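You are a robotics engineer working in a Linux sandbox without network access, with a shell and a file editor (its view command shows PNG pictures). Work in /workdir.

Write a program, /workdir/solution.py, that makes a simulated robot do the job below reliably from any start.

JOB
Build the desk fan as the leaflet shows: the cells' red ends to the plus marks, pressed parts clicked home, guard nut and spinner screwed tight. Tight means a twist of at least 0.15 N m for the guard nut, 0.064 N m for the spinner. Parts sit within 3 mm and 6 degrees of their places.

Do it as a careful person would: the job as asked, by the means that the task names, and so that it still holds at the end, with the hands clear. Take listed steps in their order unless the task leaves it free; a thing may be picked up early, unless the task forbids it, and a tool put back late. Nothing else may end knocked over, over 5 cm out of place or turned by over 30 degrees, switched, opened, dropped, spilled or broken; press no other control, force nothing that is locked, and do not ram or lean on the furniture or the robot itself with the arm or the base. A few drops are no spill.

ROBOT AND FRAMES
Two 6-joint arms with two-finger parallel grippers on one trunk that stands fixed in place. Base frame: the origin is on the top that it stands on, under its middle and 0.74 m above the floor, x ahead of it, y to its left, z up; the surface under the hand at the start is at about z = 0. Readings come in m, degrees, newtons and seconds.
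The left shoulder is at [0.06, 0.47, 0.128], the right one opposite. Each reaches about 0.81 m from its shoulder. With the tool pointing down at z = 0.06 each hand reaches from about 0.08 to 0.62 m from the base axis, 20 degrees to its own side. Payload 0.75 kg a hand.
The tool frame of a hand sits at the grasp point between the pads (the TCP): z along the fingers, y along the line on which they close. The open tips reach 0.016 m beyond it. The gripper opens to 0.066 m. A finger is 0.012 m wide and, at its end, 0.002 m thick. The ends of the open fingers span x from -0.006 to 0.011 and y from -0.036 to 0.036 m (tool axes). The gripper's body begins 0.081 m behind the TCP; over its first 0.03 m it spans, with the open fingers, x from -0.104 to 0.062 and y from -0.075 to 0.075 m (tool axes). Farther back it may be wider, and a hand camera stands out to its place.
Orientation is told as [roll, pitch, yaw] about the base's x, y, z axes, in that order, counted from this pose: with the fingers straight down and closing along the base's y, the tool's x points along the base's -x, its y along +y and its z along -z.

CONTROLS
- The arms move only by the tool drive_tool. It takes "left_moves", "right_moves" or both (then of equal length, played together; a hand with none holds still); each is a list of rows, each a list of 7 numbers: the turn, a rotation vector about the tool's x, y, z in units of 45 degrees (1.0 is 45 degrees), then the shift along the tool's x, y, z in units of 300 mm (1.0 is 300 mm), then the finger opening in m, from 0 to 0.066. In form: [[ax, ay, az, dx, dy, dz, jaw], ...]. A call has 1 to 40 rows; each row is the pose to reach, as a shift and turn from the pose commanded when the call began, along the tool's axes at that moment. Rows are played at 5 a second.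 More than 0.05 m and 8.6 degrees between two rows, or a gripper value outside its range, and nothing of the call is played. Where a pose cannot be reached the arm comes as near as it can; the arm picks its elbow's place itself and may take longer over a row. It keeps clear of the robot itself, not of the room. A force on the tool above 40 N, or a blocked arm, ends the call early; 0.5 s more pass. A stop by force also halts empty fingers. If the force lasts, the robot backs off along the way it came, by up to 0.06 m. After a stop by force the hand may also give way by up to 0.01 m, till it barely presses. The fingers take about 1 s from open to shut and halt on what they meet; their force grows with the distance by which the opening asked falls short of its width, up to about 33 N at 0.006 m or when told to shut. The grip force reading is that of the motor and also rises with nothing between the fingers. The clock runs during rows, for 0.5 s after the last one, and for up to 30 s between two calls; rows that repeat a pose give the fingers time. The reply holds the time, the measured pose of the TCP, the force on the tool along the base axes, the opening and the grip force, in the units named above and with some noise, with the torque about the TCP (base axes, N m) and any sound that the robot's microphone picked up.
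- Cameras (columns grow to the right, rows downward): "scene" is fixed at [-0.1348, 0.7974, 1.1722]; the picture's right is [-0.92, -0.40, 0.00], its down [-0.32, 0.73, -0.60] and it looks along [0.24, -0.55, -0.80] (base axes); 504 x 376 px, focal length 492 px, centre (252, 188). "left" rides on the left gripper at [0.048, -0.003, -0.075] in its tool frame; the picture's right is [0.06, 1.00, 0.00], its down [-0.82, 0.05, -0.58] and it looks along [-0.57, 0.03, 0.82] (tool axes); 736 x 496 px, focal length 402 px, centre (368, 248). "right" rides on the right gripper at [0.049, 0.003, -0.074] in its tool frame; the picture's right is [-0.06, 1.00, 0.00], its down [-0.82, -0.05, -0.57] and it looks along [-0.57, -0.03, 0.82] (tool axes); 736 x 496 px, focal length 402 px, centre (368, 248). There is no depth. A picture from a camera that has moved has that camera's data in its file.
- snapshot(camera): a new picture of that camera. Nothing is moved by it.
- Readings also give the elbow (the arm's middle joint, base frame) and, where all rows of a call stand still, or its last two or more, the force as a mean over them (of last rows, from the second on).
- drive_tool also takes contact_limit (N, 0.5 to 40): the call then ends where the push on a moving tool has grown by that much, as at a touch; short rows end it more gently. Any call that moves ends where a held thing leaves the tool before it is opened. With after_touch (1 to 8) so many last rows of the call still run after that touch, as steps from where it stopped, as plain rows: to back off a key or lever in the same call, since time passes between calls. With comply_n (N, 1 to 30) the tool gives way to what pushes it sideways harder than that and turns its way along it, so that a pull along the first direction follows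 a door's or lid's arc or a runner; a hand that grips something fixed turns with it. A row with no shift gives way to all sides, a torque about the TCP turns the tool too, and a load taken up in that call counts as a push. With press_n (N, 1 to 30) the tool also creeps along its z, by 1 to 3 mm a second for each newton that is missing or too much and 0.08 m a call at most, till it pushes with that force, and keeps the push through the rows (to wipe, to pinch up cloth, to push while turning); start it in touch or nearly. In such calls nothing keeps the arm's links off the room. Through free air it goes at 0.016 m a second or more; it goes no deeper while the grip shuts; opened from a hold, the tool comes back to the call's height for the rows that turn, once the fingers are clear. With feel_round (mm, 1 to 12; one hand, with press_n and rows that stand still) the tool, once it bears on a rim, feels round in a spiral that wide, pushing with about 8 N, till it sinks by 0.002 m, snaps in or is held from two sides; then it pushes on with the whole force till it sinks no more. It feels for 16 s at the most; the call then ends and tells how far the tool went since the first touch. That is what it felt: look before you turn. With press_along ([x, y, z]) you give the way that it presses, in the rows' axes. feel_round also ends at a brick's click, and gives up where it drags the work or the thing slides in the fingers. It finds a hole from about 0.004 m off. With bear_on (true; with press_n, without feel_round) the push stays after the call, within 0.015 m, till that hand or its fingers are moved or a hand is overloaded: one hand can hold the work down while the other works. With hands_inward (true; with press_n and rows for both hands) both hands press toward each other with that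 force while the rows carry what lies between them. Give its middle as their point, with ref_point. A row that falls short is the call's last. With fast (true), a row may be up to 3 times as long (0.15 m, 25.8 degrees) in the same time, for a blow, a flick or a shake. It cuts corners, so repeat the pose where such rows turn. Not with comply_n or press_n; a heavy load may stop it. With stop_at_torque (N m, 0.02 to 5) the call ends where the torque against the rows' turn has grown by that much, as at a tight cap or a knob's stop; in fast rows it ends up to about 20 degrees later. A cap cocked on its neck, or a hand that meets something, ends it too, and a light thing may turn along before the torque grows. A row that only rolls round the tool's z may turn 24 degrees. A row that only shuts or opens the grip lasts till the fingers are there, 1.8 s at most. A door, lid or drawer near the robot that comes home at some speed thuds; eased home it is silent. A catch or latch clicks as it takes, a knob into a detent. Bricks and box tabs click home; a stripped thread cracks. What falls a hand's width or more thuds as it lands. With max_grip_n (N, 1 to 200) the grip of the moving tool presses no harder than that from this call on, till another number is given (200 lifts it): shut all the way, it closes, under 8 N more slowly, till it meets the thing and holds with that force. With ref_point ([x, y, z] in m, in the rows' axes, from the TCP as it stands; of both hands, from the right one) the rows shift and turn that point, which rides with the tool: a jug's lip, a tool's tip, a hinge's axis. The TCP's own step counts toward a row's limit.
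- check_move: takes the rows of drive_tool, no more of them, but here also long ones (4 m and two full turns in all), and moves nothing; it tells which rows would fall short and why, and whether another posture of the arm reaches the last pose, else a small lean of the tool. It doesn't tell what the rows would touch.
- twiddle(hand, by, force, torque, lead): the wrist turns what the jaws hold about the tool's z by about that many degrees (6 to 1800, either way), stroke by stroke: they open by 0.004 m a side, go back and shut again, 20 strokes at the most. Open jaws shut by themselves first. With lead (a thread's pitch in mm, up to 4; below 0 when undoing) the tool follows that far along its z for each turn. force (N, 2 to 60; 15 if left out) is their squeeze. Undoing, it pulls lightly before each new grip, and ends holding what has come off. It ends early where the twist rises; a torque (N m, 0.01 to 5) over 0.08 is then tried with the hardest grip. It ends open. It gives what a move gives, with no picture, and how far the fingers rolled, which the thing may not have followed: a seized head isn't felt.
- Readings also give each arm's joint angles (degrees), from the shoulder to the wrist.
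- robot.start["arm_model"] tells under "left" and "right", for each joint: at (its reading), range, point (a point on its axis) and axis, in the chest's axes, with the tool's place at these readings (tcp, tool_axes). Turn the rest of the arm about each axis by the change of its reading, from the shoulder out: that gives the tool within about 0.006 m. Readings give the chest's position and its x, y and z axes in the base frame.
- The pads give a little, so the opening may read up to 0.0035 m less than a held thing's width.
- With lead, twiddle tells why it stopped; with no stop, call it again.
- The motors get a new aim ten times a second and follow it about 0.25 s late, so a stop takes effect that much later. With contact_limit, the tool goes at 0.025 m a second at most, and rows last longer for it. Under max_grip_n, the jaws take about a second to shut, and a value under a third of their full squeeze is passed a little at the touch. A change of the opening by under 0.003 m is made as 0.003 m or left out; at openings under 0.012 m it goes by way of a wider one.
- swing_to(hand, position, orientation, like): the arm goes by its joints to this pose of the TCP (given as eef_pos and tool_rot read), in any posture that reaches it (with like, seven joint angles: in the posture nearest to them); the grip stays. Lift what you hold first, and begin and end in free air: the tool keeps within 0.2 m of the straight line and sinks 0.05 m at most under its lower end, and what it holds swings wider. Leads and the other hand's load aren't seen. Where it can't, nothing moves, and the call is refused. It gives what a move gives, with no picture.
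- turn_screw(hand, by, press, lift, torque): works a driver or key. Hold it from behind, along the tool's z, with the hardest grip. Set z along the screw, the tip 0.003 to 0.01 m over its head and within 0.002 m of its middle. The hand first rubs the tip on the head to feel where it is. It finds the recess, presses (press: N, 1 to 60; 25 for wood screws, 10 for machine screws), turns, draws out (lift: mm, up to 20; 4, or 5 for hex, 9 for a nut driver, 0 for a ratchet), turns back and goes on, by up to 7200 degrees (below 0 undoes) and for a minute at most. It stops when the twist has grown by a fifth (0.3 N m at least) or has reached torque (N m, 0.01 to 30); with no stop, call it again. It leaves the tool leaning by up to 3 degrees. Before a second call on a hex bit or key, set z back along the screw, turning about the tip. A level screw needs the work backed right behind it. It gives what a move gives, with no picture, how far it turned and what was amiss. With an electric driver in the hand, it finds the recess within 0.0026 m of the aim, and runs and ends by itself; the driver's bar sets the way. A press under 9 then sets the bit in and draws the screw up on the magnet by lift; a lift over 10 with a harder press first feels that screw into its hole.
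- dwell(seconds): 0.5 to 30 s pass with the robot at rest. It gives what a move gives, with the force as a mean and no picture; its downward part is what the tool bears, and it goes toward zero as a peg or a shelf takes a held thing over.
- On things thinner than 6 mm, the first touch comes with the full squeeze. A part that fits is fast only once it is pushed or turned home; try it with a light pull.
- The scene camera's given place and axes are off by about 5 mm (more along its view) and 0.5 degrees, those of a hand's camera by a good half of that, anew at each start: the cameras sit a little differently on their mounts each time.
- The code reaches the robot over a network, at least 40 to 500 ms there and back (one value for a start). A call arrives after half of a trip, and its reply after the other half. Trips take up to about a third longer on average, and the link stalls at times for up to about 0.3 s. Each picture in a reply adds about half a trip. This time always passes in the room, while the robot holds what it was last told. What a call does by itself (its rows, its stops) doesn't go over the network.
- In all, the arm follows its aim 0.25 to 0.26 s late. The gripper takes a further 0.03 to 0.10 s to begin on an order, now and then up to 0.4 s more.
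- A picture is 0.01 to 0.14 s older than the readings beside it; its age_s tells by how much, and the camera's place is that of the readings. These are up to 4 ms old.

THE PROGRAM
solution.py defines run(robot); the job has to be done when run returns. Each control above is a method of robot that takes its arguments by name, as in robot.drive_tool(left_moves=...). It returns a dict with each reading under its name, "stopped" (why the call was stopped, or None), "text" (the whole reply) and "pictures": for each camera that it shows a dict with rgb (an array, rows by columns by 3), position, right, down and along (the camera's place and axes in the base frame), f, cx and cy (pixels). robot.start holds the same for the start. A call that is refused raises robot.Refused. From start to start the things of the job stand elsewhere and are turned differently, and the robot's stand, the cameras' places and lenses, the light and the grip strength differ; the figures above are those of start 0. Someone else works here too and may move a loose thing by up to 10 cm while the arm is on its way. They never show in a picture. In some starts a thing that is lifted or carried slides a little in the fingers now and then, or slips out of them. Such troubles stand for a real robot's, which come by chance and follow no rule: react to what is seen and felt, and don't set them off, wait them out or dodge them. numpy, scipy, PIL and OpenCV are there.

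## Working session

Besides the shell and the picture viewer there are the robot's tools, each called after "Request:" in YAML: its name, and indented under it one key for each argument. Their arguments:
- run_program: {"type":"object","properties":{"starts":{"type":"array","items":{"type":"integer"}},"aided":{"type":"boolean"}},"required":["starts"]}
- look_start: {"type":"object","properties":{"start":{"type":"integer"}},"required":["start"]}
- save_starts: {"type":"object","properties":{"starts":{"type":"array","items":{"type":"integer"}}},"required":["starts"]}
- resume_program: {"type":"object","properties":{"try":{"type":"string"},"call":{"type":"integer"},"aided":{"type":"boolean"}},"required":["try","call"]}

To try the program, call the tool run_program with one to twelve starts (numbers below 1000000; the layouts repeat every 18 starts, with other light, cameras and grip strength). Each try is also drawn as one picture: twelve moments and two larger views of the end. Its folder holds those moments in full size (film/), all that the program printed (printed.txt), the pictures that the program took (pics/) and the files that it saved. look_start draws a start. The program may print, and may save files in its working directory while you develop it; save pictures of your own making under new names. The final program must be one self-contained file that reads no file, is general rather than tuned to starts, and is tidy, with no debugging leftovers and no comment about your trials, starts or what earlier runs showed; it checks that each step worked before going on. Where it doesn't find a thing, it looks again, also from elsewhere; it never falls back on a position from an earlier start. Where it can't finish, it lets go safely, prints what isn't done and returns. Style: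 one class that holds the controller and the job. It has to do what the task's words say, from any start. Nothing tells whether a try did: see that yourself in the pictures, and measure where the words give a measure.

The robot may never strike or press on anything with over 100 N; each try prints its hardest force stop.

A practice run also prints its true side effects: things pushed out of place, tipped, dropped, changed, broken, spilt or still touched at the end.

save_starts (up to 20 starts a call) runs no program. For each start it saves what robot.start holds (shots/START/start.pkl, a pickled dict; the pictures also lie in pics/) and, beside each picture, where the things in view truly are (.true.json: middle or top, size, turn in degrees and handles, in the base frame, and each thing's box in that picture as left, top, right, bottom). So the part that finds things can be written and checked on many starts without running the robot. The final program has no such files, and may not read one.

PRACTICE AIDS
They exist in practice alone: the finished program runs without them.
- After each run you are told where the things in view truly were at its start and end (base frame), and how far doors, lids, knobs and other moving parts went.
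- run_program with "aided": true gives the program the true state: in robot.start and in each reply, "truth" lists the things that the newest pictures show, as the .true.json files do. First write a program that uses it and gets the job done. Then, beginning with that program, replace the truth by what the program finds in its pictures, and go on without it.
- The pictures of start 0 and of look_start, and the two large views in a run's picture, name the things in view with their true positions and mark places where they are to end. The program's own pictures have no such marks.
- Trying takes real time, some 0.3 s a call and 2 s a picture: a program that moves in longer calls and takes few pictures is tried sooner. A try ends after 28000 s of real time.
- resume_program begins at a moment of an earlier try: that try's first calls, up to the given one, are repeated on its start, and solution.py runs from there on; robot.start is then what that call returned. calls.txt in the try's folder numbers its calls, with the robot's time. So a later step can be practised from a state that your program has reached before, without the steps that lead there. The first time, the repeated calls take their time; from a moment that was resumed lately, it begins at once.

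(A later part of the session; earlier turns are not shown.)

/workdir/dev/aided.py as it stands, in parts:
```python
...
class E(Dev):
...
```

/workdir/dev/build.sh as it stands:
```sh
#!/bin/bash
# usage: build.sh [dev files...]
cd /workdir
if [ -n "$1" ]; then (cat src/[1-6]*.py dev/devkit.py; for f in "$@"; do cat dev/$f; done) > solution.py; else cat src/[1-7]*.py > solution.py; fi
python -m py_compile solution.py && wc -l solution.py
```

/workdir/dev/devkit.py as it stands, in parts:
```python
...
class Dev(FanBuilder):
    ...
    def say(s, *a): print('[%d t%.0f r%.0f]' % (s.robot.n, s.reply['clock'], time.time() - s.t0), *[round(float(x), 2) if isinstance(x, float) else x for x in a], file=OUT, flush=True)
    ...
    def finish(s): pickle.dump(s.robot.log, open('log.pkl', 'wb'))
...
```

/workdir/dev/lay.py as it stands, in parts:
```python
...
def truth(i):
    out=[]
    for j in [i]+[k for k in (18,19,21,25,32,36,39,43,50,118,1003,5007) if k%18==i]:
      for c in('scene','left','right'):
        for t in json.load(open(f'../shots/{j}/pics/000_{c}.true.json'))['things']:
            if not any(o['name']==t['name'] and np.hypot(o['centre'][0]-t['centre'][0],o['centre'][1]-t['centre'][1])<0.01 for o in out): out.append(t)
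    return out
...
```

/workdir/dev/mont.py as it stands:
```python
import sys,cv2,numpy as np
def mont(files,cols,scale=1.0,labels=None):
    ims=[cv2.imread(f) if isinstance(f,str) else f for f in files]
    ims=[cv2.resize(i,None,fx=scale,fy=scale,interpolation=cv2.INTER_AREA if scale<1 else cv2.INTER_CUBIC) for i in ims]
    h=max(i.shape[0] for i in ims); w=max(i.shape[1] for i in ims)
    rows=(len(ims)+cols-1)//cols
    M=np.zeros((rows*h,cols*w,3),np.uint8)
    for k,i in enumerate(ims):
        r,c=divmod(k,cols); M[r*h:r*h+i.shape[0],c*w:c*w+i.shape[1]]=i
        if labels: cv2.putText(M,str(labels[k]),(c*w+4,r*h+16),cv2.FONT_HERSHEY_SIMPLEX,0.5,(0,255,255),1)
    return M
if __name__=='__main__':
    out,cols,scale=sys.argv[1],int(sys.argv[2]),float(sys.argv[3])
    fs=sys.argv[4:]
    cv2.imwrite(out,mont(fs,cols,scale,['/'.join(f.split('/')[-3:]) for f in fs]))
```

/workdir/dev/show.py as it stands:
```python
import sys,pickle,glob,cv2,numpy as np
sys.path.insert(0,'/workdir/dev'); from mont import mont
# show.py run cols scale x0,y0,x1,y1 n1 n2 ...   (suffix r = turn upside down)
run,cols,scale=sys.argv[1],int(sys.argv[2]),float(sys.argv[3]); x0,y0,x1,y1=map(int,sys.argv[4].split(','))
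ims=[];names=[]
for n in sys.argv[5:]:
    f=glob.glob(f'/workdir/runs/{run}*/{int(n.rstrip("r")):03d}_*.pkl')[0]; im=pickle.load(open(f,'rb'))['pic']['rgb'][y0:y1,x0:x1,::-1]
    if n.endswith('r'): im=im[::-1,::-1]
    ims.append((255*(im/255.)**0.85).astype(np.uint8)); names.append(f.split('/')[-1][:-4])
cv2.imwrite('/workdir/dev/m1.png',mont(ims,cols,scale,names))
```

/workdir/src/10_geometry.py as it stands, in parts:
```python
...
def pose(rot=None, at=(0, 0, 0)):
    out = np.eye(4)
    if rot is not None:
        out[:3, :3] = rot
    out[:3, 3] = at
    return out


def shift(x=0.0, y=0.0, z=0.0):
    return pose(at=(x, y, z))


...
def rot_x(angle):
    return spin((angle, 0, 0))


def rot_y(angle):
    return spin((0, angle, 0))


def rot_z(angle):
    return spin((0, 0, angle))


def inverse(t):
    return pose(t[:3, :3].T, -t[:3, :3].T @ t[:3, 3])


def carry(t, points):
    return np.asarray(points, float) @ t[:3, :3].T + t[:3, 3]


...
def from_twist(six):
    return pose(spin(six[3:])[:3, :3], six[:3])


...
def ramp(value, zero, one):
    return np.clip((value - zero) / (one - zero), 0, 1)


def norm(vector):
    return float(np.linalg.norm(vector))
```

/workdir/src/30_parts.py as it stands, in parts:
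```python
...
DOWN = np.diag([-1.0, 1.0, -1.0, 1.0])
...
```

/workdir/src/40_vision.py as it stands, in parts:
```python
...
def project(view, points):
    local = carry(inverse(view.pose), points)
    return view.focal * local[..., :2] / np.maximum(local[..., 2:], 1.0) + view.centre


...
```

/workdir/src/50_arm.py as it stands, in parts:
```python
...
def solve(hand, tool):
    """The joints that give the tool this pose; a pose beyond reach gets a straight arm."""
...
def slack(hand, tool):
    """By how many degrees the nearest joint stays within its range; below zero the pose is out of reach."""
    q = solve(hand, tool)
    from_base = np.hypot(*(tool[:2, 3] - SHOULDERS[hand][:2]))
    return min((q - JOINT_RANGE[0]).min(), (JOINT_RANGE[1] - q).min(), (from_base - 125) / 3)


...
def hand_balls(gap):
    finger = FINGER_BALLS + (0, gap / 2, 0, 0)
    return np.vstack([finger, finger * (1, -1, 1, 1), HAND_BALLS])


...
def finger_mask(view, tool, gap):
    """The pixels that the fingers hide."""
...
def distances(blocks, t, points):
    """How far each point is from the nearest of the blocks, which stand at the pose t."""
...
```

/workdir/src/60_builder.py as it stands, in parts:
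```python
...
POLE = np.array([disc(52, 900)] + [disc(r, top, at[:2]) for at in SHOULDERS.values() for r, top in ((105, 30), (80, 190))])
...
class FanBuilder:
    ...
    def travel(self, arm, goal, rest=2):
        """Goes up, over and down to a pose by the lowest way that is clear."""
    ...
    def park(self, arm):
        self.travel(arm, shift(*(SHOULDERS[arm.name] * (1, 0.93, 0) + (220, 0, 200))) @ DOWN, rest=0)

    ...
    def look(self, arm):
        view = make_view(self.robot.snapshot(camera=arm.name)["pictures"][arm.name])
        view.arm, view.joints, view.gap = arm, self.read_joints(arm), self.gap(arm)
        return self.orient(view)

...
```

View /workdir/start0/pics/000_scene.png

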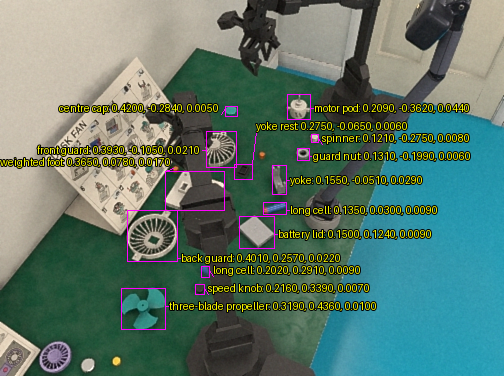

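```bash
cd /workdir/dev; python lay.py; python - <<'E'
import sys; sys.path.insert(0,'.')
from lay import *
for t in truth(2): print(t['name'], t['centre'], t['size'], t['yaw'], {k:v for k,v in t.items() if k not in ('name','centre','size','yaw','box')})
E
```

```text
0 18 axis [398.  79.] yaw -88.0 dist L,R 517.0 645.0
1 17 axis [398.  82.] yaw -87.0 dist L,R 515.0 647.0
2 16 axis [213.  38.] yaw 66.0 dist L,R 458.0 531.0
3 17 axis [215.  50.] yaw 125.0 dist L,R 448.0 543.0
4 16 axis [296.  77.] yaw 83.0 dist L,R 459.0 596.0
5 16 axis [147. 104.] yaw 6.0 dist L,R 376.0 580.0
6 16 axis [340.  21.] yaw -97.0 dist L,R 529.0 565.0
7 18 axis [306.  86.] yaw 80.0 dist L,R 456.0 608.0
8 16 axis [375. 109.] yaw -4.0 dist L,R 479.0 659.0
9 16 axis [398.  21.] yaw -98.0 dist L,R 561.0 596.0
10 16 axis [467.  88.] yaw -80.0 dist L,R 559.0 691.0
11 16 axis [417.  11.] yaw -90.0 dist L,R 581.0 599.0
12 16 axis [425.  69.] yaw -88.0 dist L,R 542.0 651.0
13 17 axis [436.  23.] yaw -98.0 dist L,R 584.0 620.0
14 16 axis [307.  86.] yaw -83.0 dist L,R 456.0 608.0
15 16 axis [328. -20.] yaw -174.0 dist L,R 559.0 524.0
16 16 axis [477.   0.] yaw -93.0 dist L,R 628.0 628.0
17 16 axis [367. 103.] yaw -4.0 dist L,R 479.0 650.0
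weighted foot [0.243, 0.025, 0.017] [0.124, 0.136, 0.034] 66.0 {'tilt': 0, 'foot_top_z': [0.0, 0.034]}
back guard [0.415, 0.205, 0.022] [0.17, 0.132, 0.045] -90.0 {'tilt': 0, 'foot_top_z': [0.0, 0.045]}
three-blade propeller [0.542, 0.433, 0.01] [0.109, 0.104, 0.02] 103.0 {'tilt': 0, 'foot_top_z': [0.0, 0.02]}
front guard [0.398, -0.169, 0.021] [0.171, 0.132, 0.042] -87.0 {'tilt': 0, 'foot_top_z': [0.0, 0.042]}
long cell [0.21, 0.385, 0.009] [0.065, 0.018, 0.018] 10.0 {'tilt': 0, 'foot_top_z': [0.0, 0.018]}
long cell [0.341, 0.364, 0.009] [0.065, 0.018, 0.018] 178.0 {'tilt': 0, 'foot_top_z': [0.0, 0.018]}
battery lid [0.125, 0.17, 0.009] [0.08, 0.059, 0.019] 4.0 {'tilt': 0, 'foot_top_z': [0.0, 0.019]}
speed knob [0.445, 0.352, 0.007] [0.022, 0.022, 0.014] -139.0 {'tilt': 0, 'foot_top_z': [0.0, 0.014]}
yoke [0.426, 0.071, 0.029] [0.07, 0.022, 0.059] 157.0 {'tilt': 0, 'foot_top_z': [0.0, 0.059]}
motor pod [0.338, -0.326, 0.044] [0.074, 0.052, 0.088] 0.0 {'tilt': 0, 'foot_top_z': [0.0, 0.088]}
guard nut [0.392, -0.402, 0.006] [0.038, 0.038, 0.011] 171.0 {'tilt': 0, 'foot_top_z': [0.0, 0.011]}
spinner [0.529, -0.3, 0.008] [0.022, 0.022, 0.016] 127.0 {'tilt': 0, 'foot_top_z': [0.0, 0.016]}
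centre cap [0.523, -0.403, 0.005] [0.038, 0.038, 0.01] 89.0 {'tilt': 0, 'foot_top_z': [0.0, 0.01]}
long cell rest [0.275, 0.155, 0.004] [0.057, 0.08, 0.008] -90.0 {'tilt': 0, 'foot_top_z': [0.0, 0.008]}
desk fan leaflet [0.589, 0.02, 0.133] [0.42, 0.193, 0.265] -90.0 {'tilt': 0, 'foot_top_z': [0.0, 0.265]}
yoke rest [0.275, -0.115, 0.006] [0.048, 0.04, 0.012] -90.0 {'tilt': 0, 'foot_top_z': [0.0, 0.012]}
```

View /workdir/dev/m1.png

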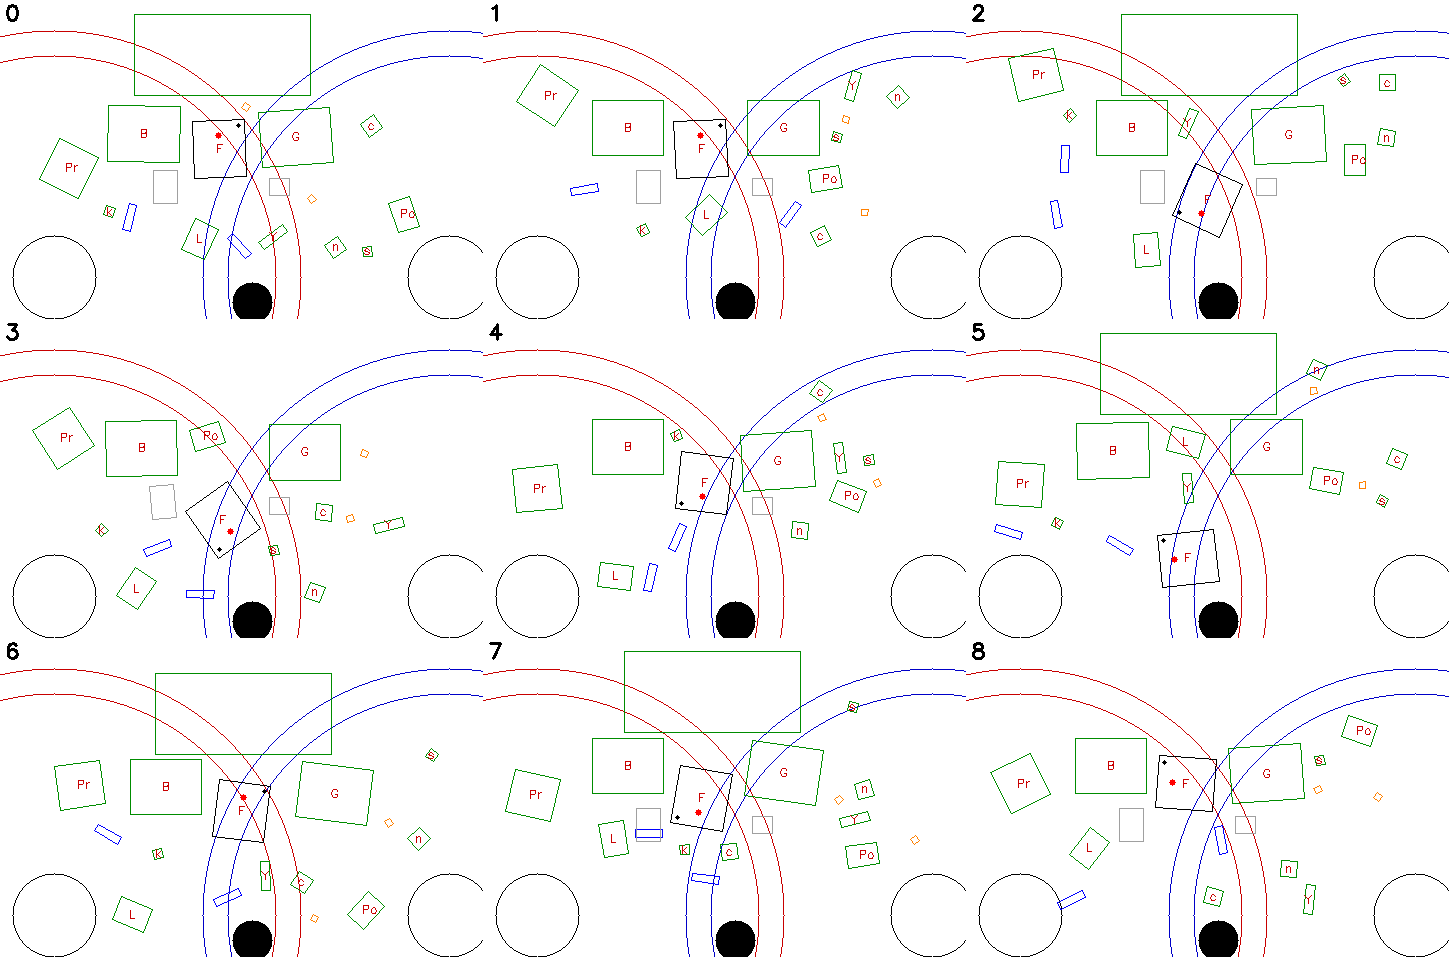

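View /workdir/dev/m2.png

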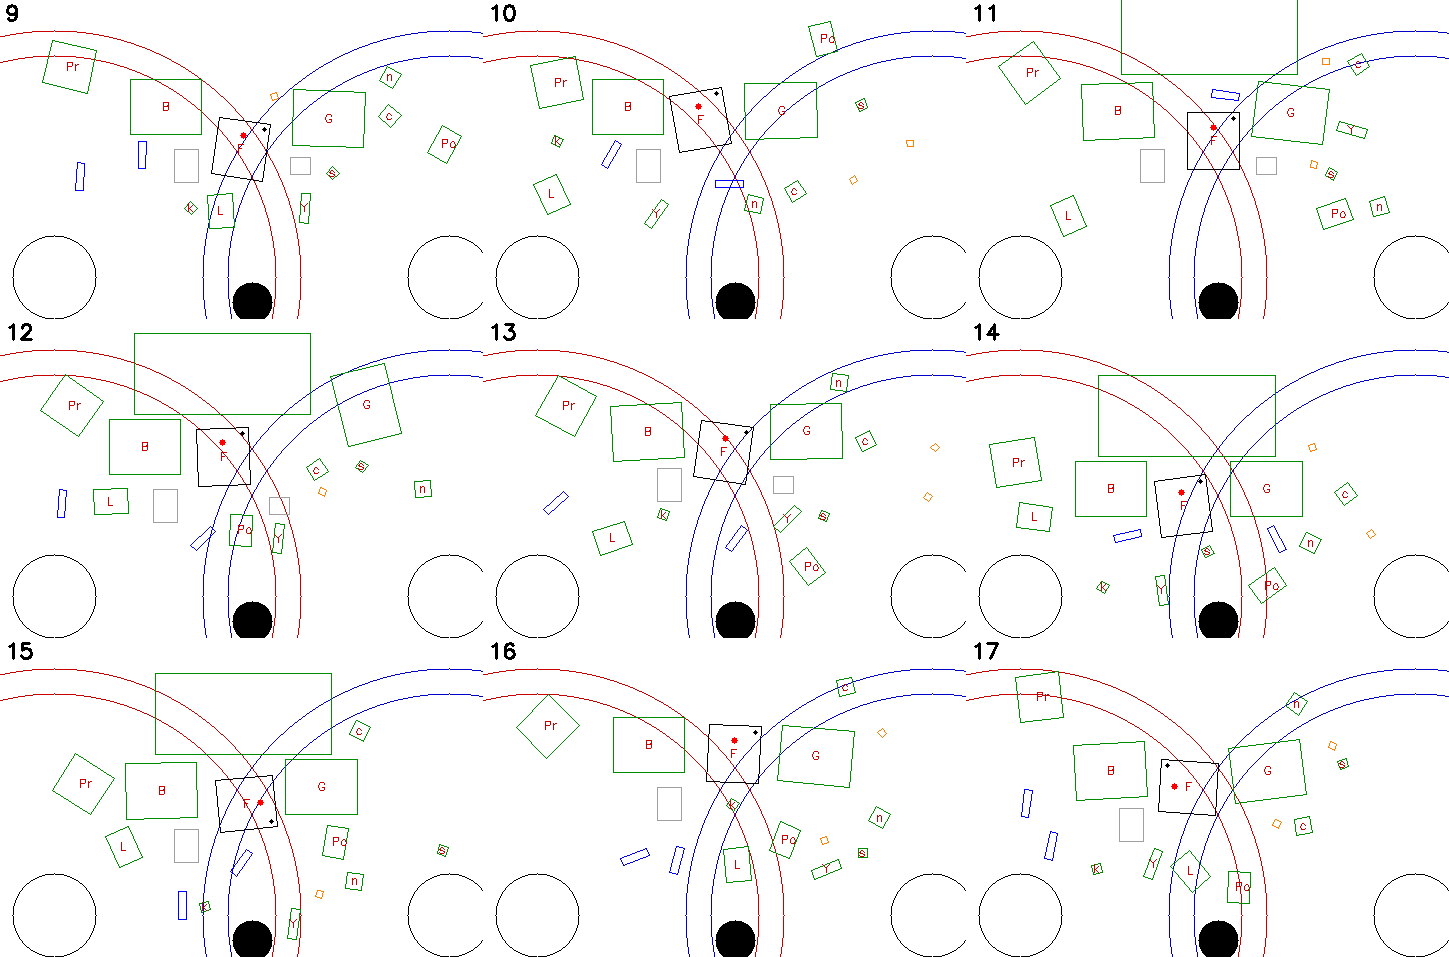

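```bash
cd /workdir; ls runs/008_start2/*.pkl | head -24 | xargs -n1 basename | tr '\n' ' '; python dev/show.py 008 4 0.5 0,0,736,496 1 2 3 4 5 6 7 8 10 11 12 13 14 15 16 17; cat dev/e2.py dev/e3.py; sed -n '/^def run/,$p' runs/019_start2/solution.py
```

```text
001_l_survey.pkl 002_l_survey.pkl 003_l_survey.pkl 004_l_survey.pkl 005_l_survey.pkl 006_l_survey.pkl 007_l_foot.pkl 008_l_foot.pkl 009_l_foot.pkl 010_r_survey.pkl 011_r_survey.pkl 012_r_survey.pkl 013_r_survey.pkl 014_r_survey.pkl 015_r_survey.pkl 016_r_foot.pkl 017_r_foot.pkl 018_r_foot.pkl 019_r_foot.pkl 020_r_foot.pkl 021_r_foot.pkl 022_r_foot.pkl 023_r_foot.pkl 024_l_cell.pkl def run(robot):
    s = E(robot)
    try:
        s.survey(); s.checkpoint('survey')
        foot = s.part('foot'); s.tag = 'foot'
        site = shift(215, 45) @ rot_z(180)
        plan = s.choose(foot, [site], (0, 15, -15))
        s.pick(foot, plan); s.set_down(plan.arm, site)
        f = s.sight(s.look(plan.arm), foot, 30); s.report('set', foot, f)
        foot.pose, foot.state, foot.seat = f.pose, 'fitted', np.eye(4); s.checkpoint('foot')
        s.press_in('yoke'); s.press_in('pod'); s.press_in('back guard', forces=(3, 6))
    finally: s.finish()
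def run(robot):
    s = E(robot, '019_start2/cp_tight')
    try:
        arm = s.arms[1]; part = arm.part; goal = shift(*carry(s.tool(arm) @ arm.grip, (0, 0, 0))[:2], 128.8)
        for j in range(12):
            s.roll(arm, 4); s.wrist(arm, goal, 'snug')
            if j % 3 == 2: s.look(arm); s.truths()
        true = tp([t for t in s.robot.shot['truth'] if t['name'] == 'weighted foot'][0])
        for p in s.parts:
            if p.state == 'fitted':
                if p.parent is not None: p.seat[2, 3] = p.kind.seats[0][2, 3]
                p.pose = true @ p.seat
        s.done(arm, part, goal, 8, False)
        s.press_in('front guard', forces=(3, 6), watch=False)
        s.press_in('clip', 0, forces=(4, 7, 10, 13, 16), watch=False)
        s.press_in('clip', 1, forces=(4, 7, 10, 13, 16), watch=False)
        s.press_in('cap', forces=(4, 8, 12, 16, 20, 24), watch=False)
    finally: s.finish()
def run(robot):
    s = E(robot, '018_start2/cp_spinner_on')
    try:
        arm = s.arms[1]; part = arm.part; goal = shift(*carry(s.tool(arm) @ arm.grip, (0, 0, 0))[:2], 126)
        def at(h, roll):
            t = raised(goal, h + 6) @ DOWN @ shift(z=-TIP_Z)
            return t @ rot_z(roll - solve(arm.name, t)[5])
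        s.wrist(arm, goal, 'start'); h = 7
        s.roll(arm, 140 - s.read_joints(arm)[5], 12); s.wrist(arm, goal, 'turn'); s.look(arm); s.truths()
        for k in range(8):
            s.push(arm, s.tool(arm), 0, 2); s.set_jaw(arm, 29)
            s.follow(arm, [s.joints(arm)], free=False)
            s.roll(arm, -140 - s.read_joints(arm)[5]); s.wrist(arm, goal, 'back')
            s.sink(arm, at(h, -140)); s.wrist(arm, goal, 'centred')
            s.set_jaw(arm, 0); s.push(arm, s.tool(arm), 6, 2); s.wrist(arm, goal, 'shut'); s.checkpoint('stroke%d' % k)
            ok = s.roll(arm, 280, 8, stop_at_torque=0.04); s.wrist(arm, goal, 'turn'); s.look(arm); s.truths()
            if not ok:
                s.take_command(arm); s.push(arm, s.tool(arm), 6, 2)
                for j in range(5): s.roll(arm, 2); s.wrist(arm, goal, 'snug')
                s.look(arm); s.truths()
                if s.reply['right_moment'][2] > .12: break
            h = s.tool(arm)[2, 3] - at(0, 0)[2, 3]
        s.checkpoint('tight')
    finally: s.finish()
```

View /workdir/dev/m1.png

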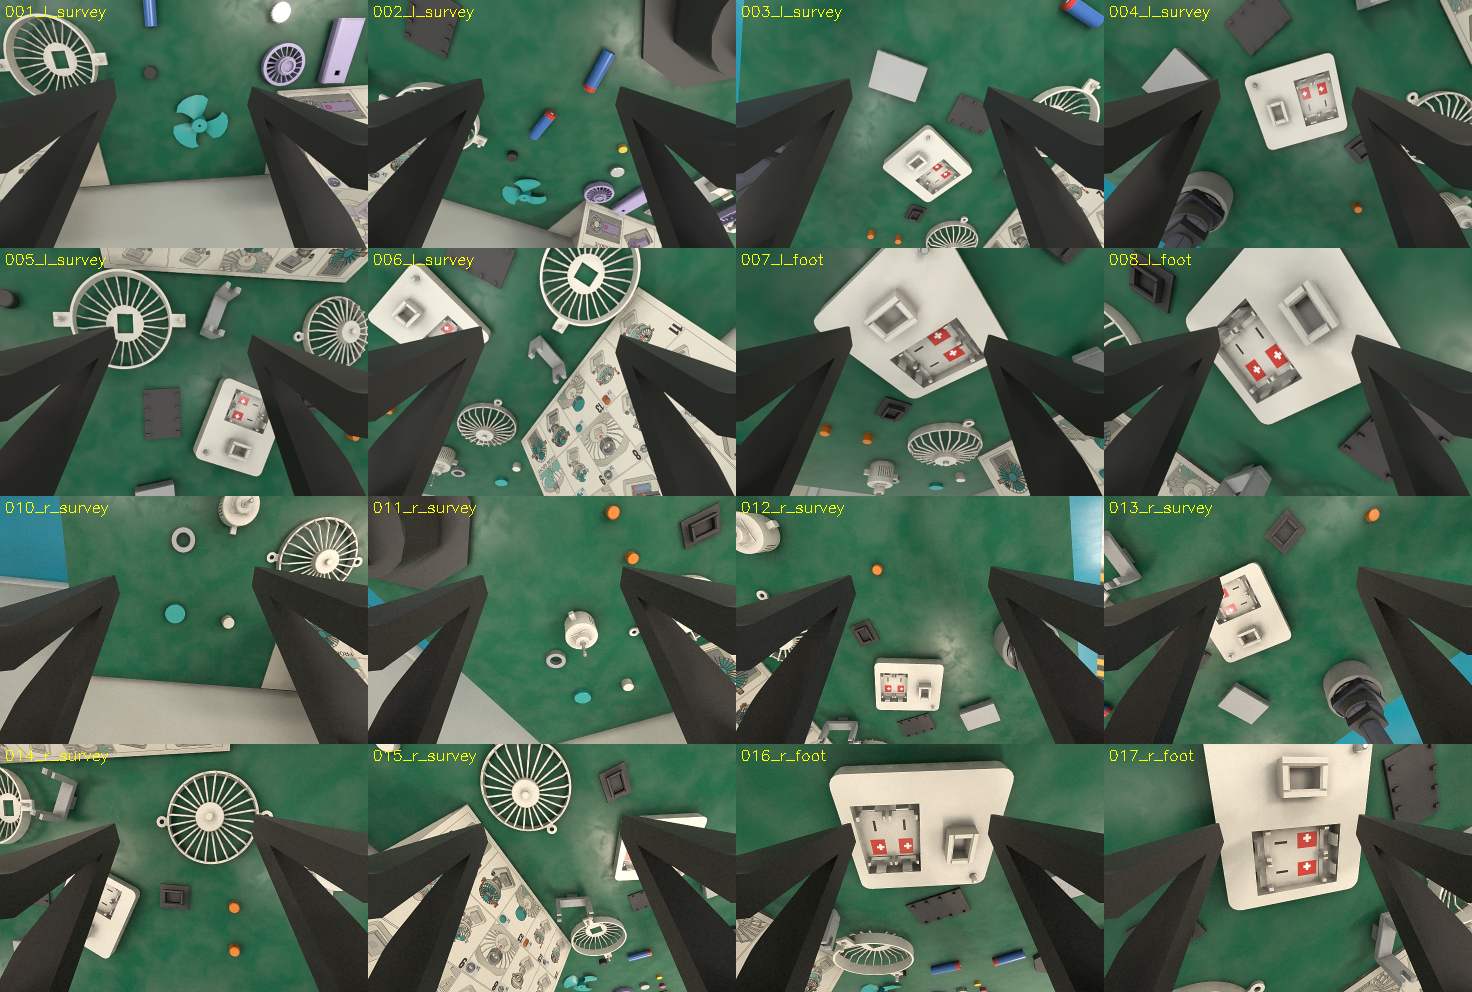

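```bash
cd /workdir/dev; cat > cover.py <<'E'
from vis import *
exec(open('/workdir/src/60_builder.py').read().split('class FanBuilder')[0])
mount=from_twist(np.array([47.5,-2.7,-74.5,-28.05,-26.43,83.59]))
X,Y=np.meshgrid(np.arange(90,680,20.),np.arange(-510,520,20.)); P=np.c_[X.ravel(),Y.ravel(),0*X.ravel()+10]
ok=(np.hypot(P[:,0]-60,np.abs(P[:,1])-470)>110)&(np.hypot(P[:,0]-60,np.abs(P[:,1])-470)<680)&~((P[:,0]>560)&(np.abs(P[:,1]-40)<160))
P=P[ok]
leaf=np.array([[-.81,0,.59,.81*385],[0,1,0,-290],[0,-1,0,-290],[0,0,1,-270]])
v=SimpleNamespace(image=np.zeros((496,736,3)),focal=402,centre=np.array([367.5,247.5]),pose=mount)
masks={g:cv2.dilate(np.pad(finger_mask(v,np.eye(4),g),1,constant_values=1),np.ones((45,45)))[1:-1,1:-1] for g in (0,66)}
print([1-m.mean() for m in masks.values()])
def tool_of(x,y,z,yaw,lean,side=0): return shift(x,y,z)@rot_z(yaw)@DOWN@rot_y(lean)@rot_x(side)
def cover(t,g):
    v.pose=t@mount; px=project(v,P); loc=carry(inverse(v.pose),P); d=np.linalg.norm(loc,axis=1)
    inn=(px>0).all(1)&(px<(735,495)).all(1)&(loc[:,2]>10); q=np.zeros(len(P))
    ang=np.degrees(np.arccos((v.pose[2,3]-10)/d))
    q[inn]=masks[g][px[inn,1].astype(int),px[inn,0].astype(int)]==0
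    return q*ramp(ang,52,32)*ramp(loc[:,2],560,400)
rng=np.random.default_rng(0); C=[]
while len(C)<5000:
    c=(10*rng.integers(15,60),10*rng.integers(5,50),10*rng.integers(20,32),15*rng.integers(-12,12),5*rng.integers(-7,5))
    t=tool_of(*c)
    if slack('left',t)<10: continue
    b=hand_balls(66); p=carry(t,b[:,:3])
    if min(((np.c_[p,np.ones(len(p))]@leaf.T).max(1)-b[:,3]).min(),(distances(POLE,np.eye(4),p)-b[:,3]).min())<45: continue
    C.append(c)
mirror=np.array([np.flatnonzero((P[:,0]==p[0])&(P[:,1]==-p[1]))[0] if ((P[:,0]==p[0])&(P[:,1]==-p[1])).any() else i for i,p in enumerate(P)])
for g in (0,66):
    Q=np.array([cover(tool_of(*c),g) for c in C]); Q=Q+Q[:,mirror]
    sel=[]
    f=lambda tot:(1-np.exp(-tot*1.0)).mean(-1)
    for it in range(24):
        if len(sel)==6: sel.pop(0)
        tot=Q[sel].sum(0); sel.append(int(f(tot+Q).argmax()))
    tot=Q[sel].sum(0); print(g,f(tot),[(tot>k).mean().round(2) for k in (.3,.9,1.5,2.5)])
    for s in sel: print('  ',tuple(int(x) for x in C[s]),solve('left',tool_of(*C[s])).round())
E
python cover.py
```

```text
[np.float64(0.2524434607293128), np.float64(0.4937598615007013)]
0 0.6719079400028929 [np.float64(0.96), np.float64(0.83), np.float64(0.38), np.float64(0.01)]
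   (330, 470, 310, -75, -10) [  7. -16.  92. -10. 103.  80.]
   (330, 270, 310, -75, -10) [-33.  -8.  84.  -7.  97.  41.]
   (400, 310, 310, -75, 5) [-27.   8.  64.   4. 111.  49.]
   (240, 80, 300, -60, -10) [-66.   9.  65.   1.  96.  -5.]
   (430, 430, 300, 90, 0) [ -6.   4.  71.   0. 105. -96.]
   (360, 180, 300, 60, 20) [-35.  11.  64. -20. 102. -99.]
66 0.8637500024093627 [np.float64(0.99), np.float64(0.97), np.float64(0.85), np.float64(0.47)]
   (400, 230, 270, 45, 20) [-26.  16.  63. -20. 107. -76.]
   (170, 160, 300, 0, 15) [-62.  -1.  78. -14. 109. -66.]
   (450, 440, 300, -90, 15) [-12.  10.  65.  15. 108.  83.]
   (370, 100, 310, -165, 20) [-58.  26.  39.  20. 108. 115.]
   (540, 410, 280, -165, 20) [-11.  13.  65.   9.  84. 155.]
   (330, 330, 310, -135, 20) [-40. -12.  89.  20. 100.  99.]
```

```bash
cd /workdir; cat > dev/e1.py <<'E'
VANTAGES = [(170,160,300,0,15),(400,230,270,45,20),(450,440,300,-90,15),(540,410,280,-165,20),(330,330,310,-135,20),(370,100,310,-165,20)]
def run(robot):
    s = E(robot)
    try:
        s.leaflet = np.array([[-.81,0,.59,.81*385],[0,1,0,-290],[0,-1,0,-290],[0,0,1,-270]])
        s.park(s.arms[1]); s.tag = 'survey'
        for arm, sg in zip(s.arms, (1, -1)):
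            for x, y, z, yaw, lean in VANTAGES:
                ok = s.travel(arm, shift(x, sg * y, z) @ rot_z(sg * yaw) @ DOWN @ rot_y(lean)); s.look(arm); s.say(ok)
            s.park(arm)
    finally: s.finish()
E
dev/build.sh aided.py e1.py
```

```text
1363 solution.py
```

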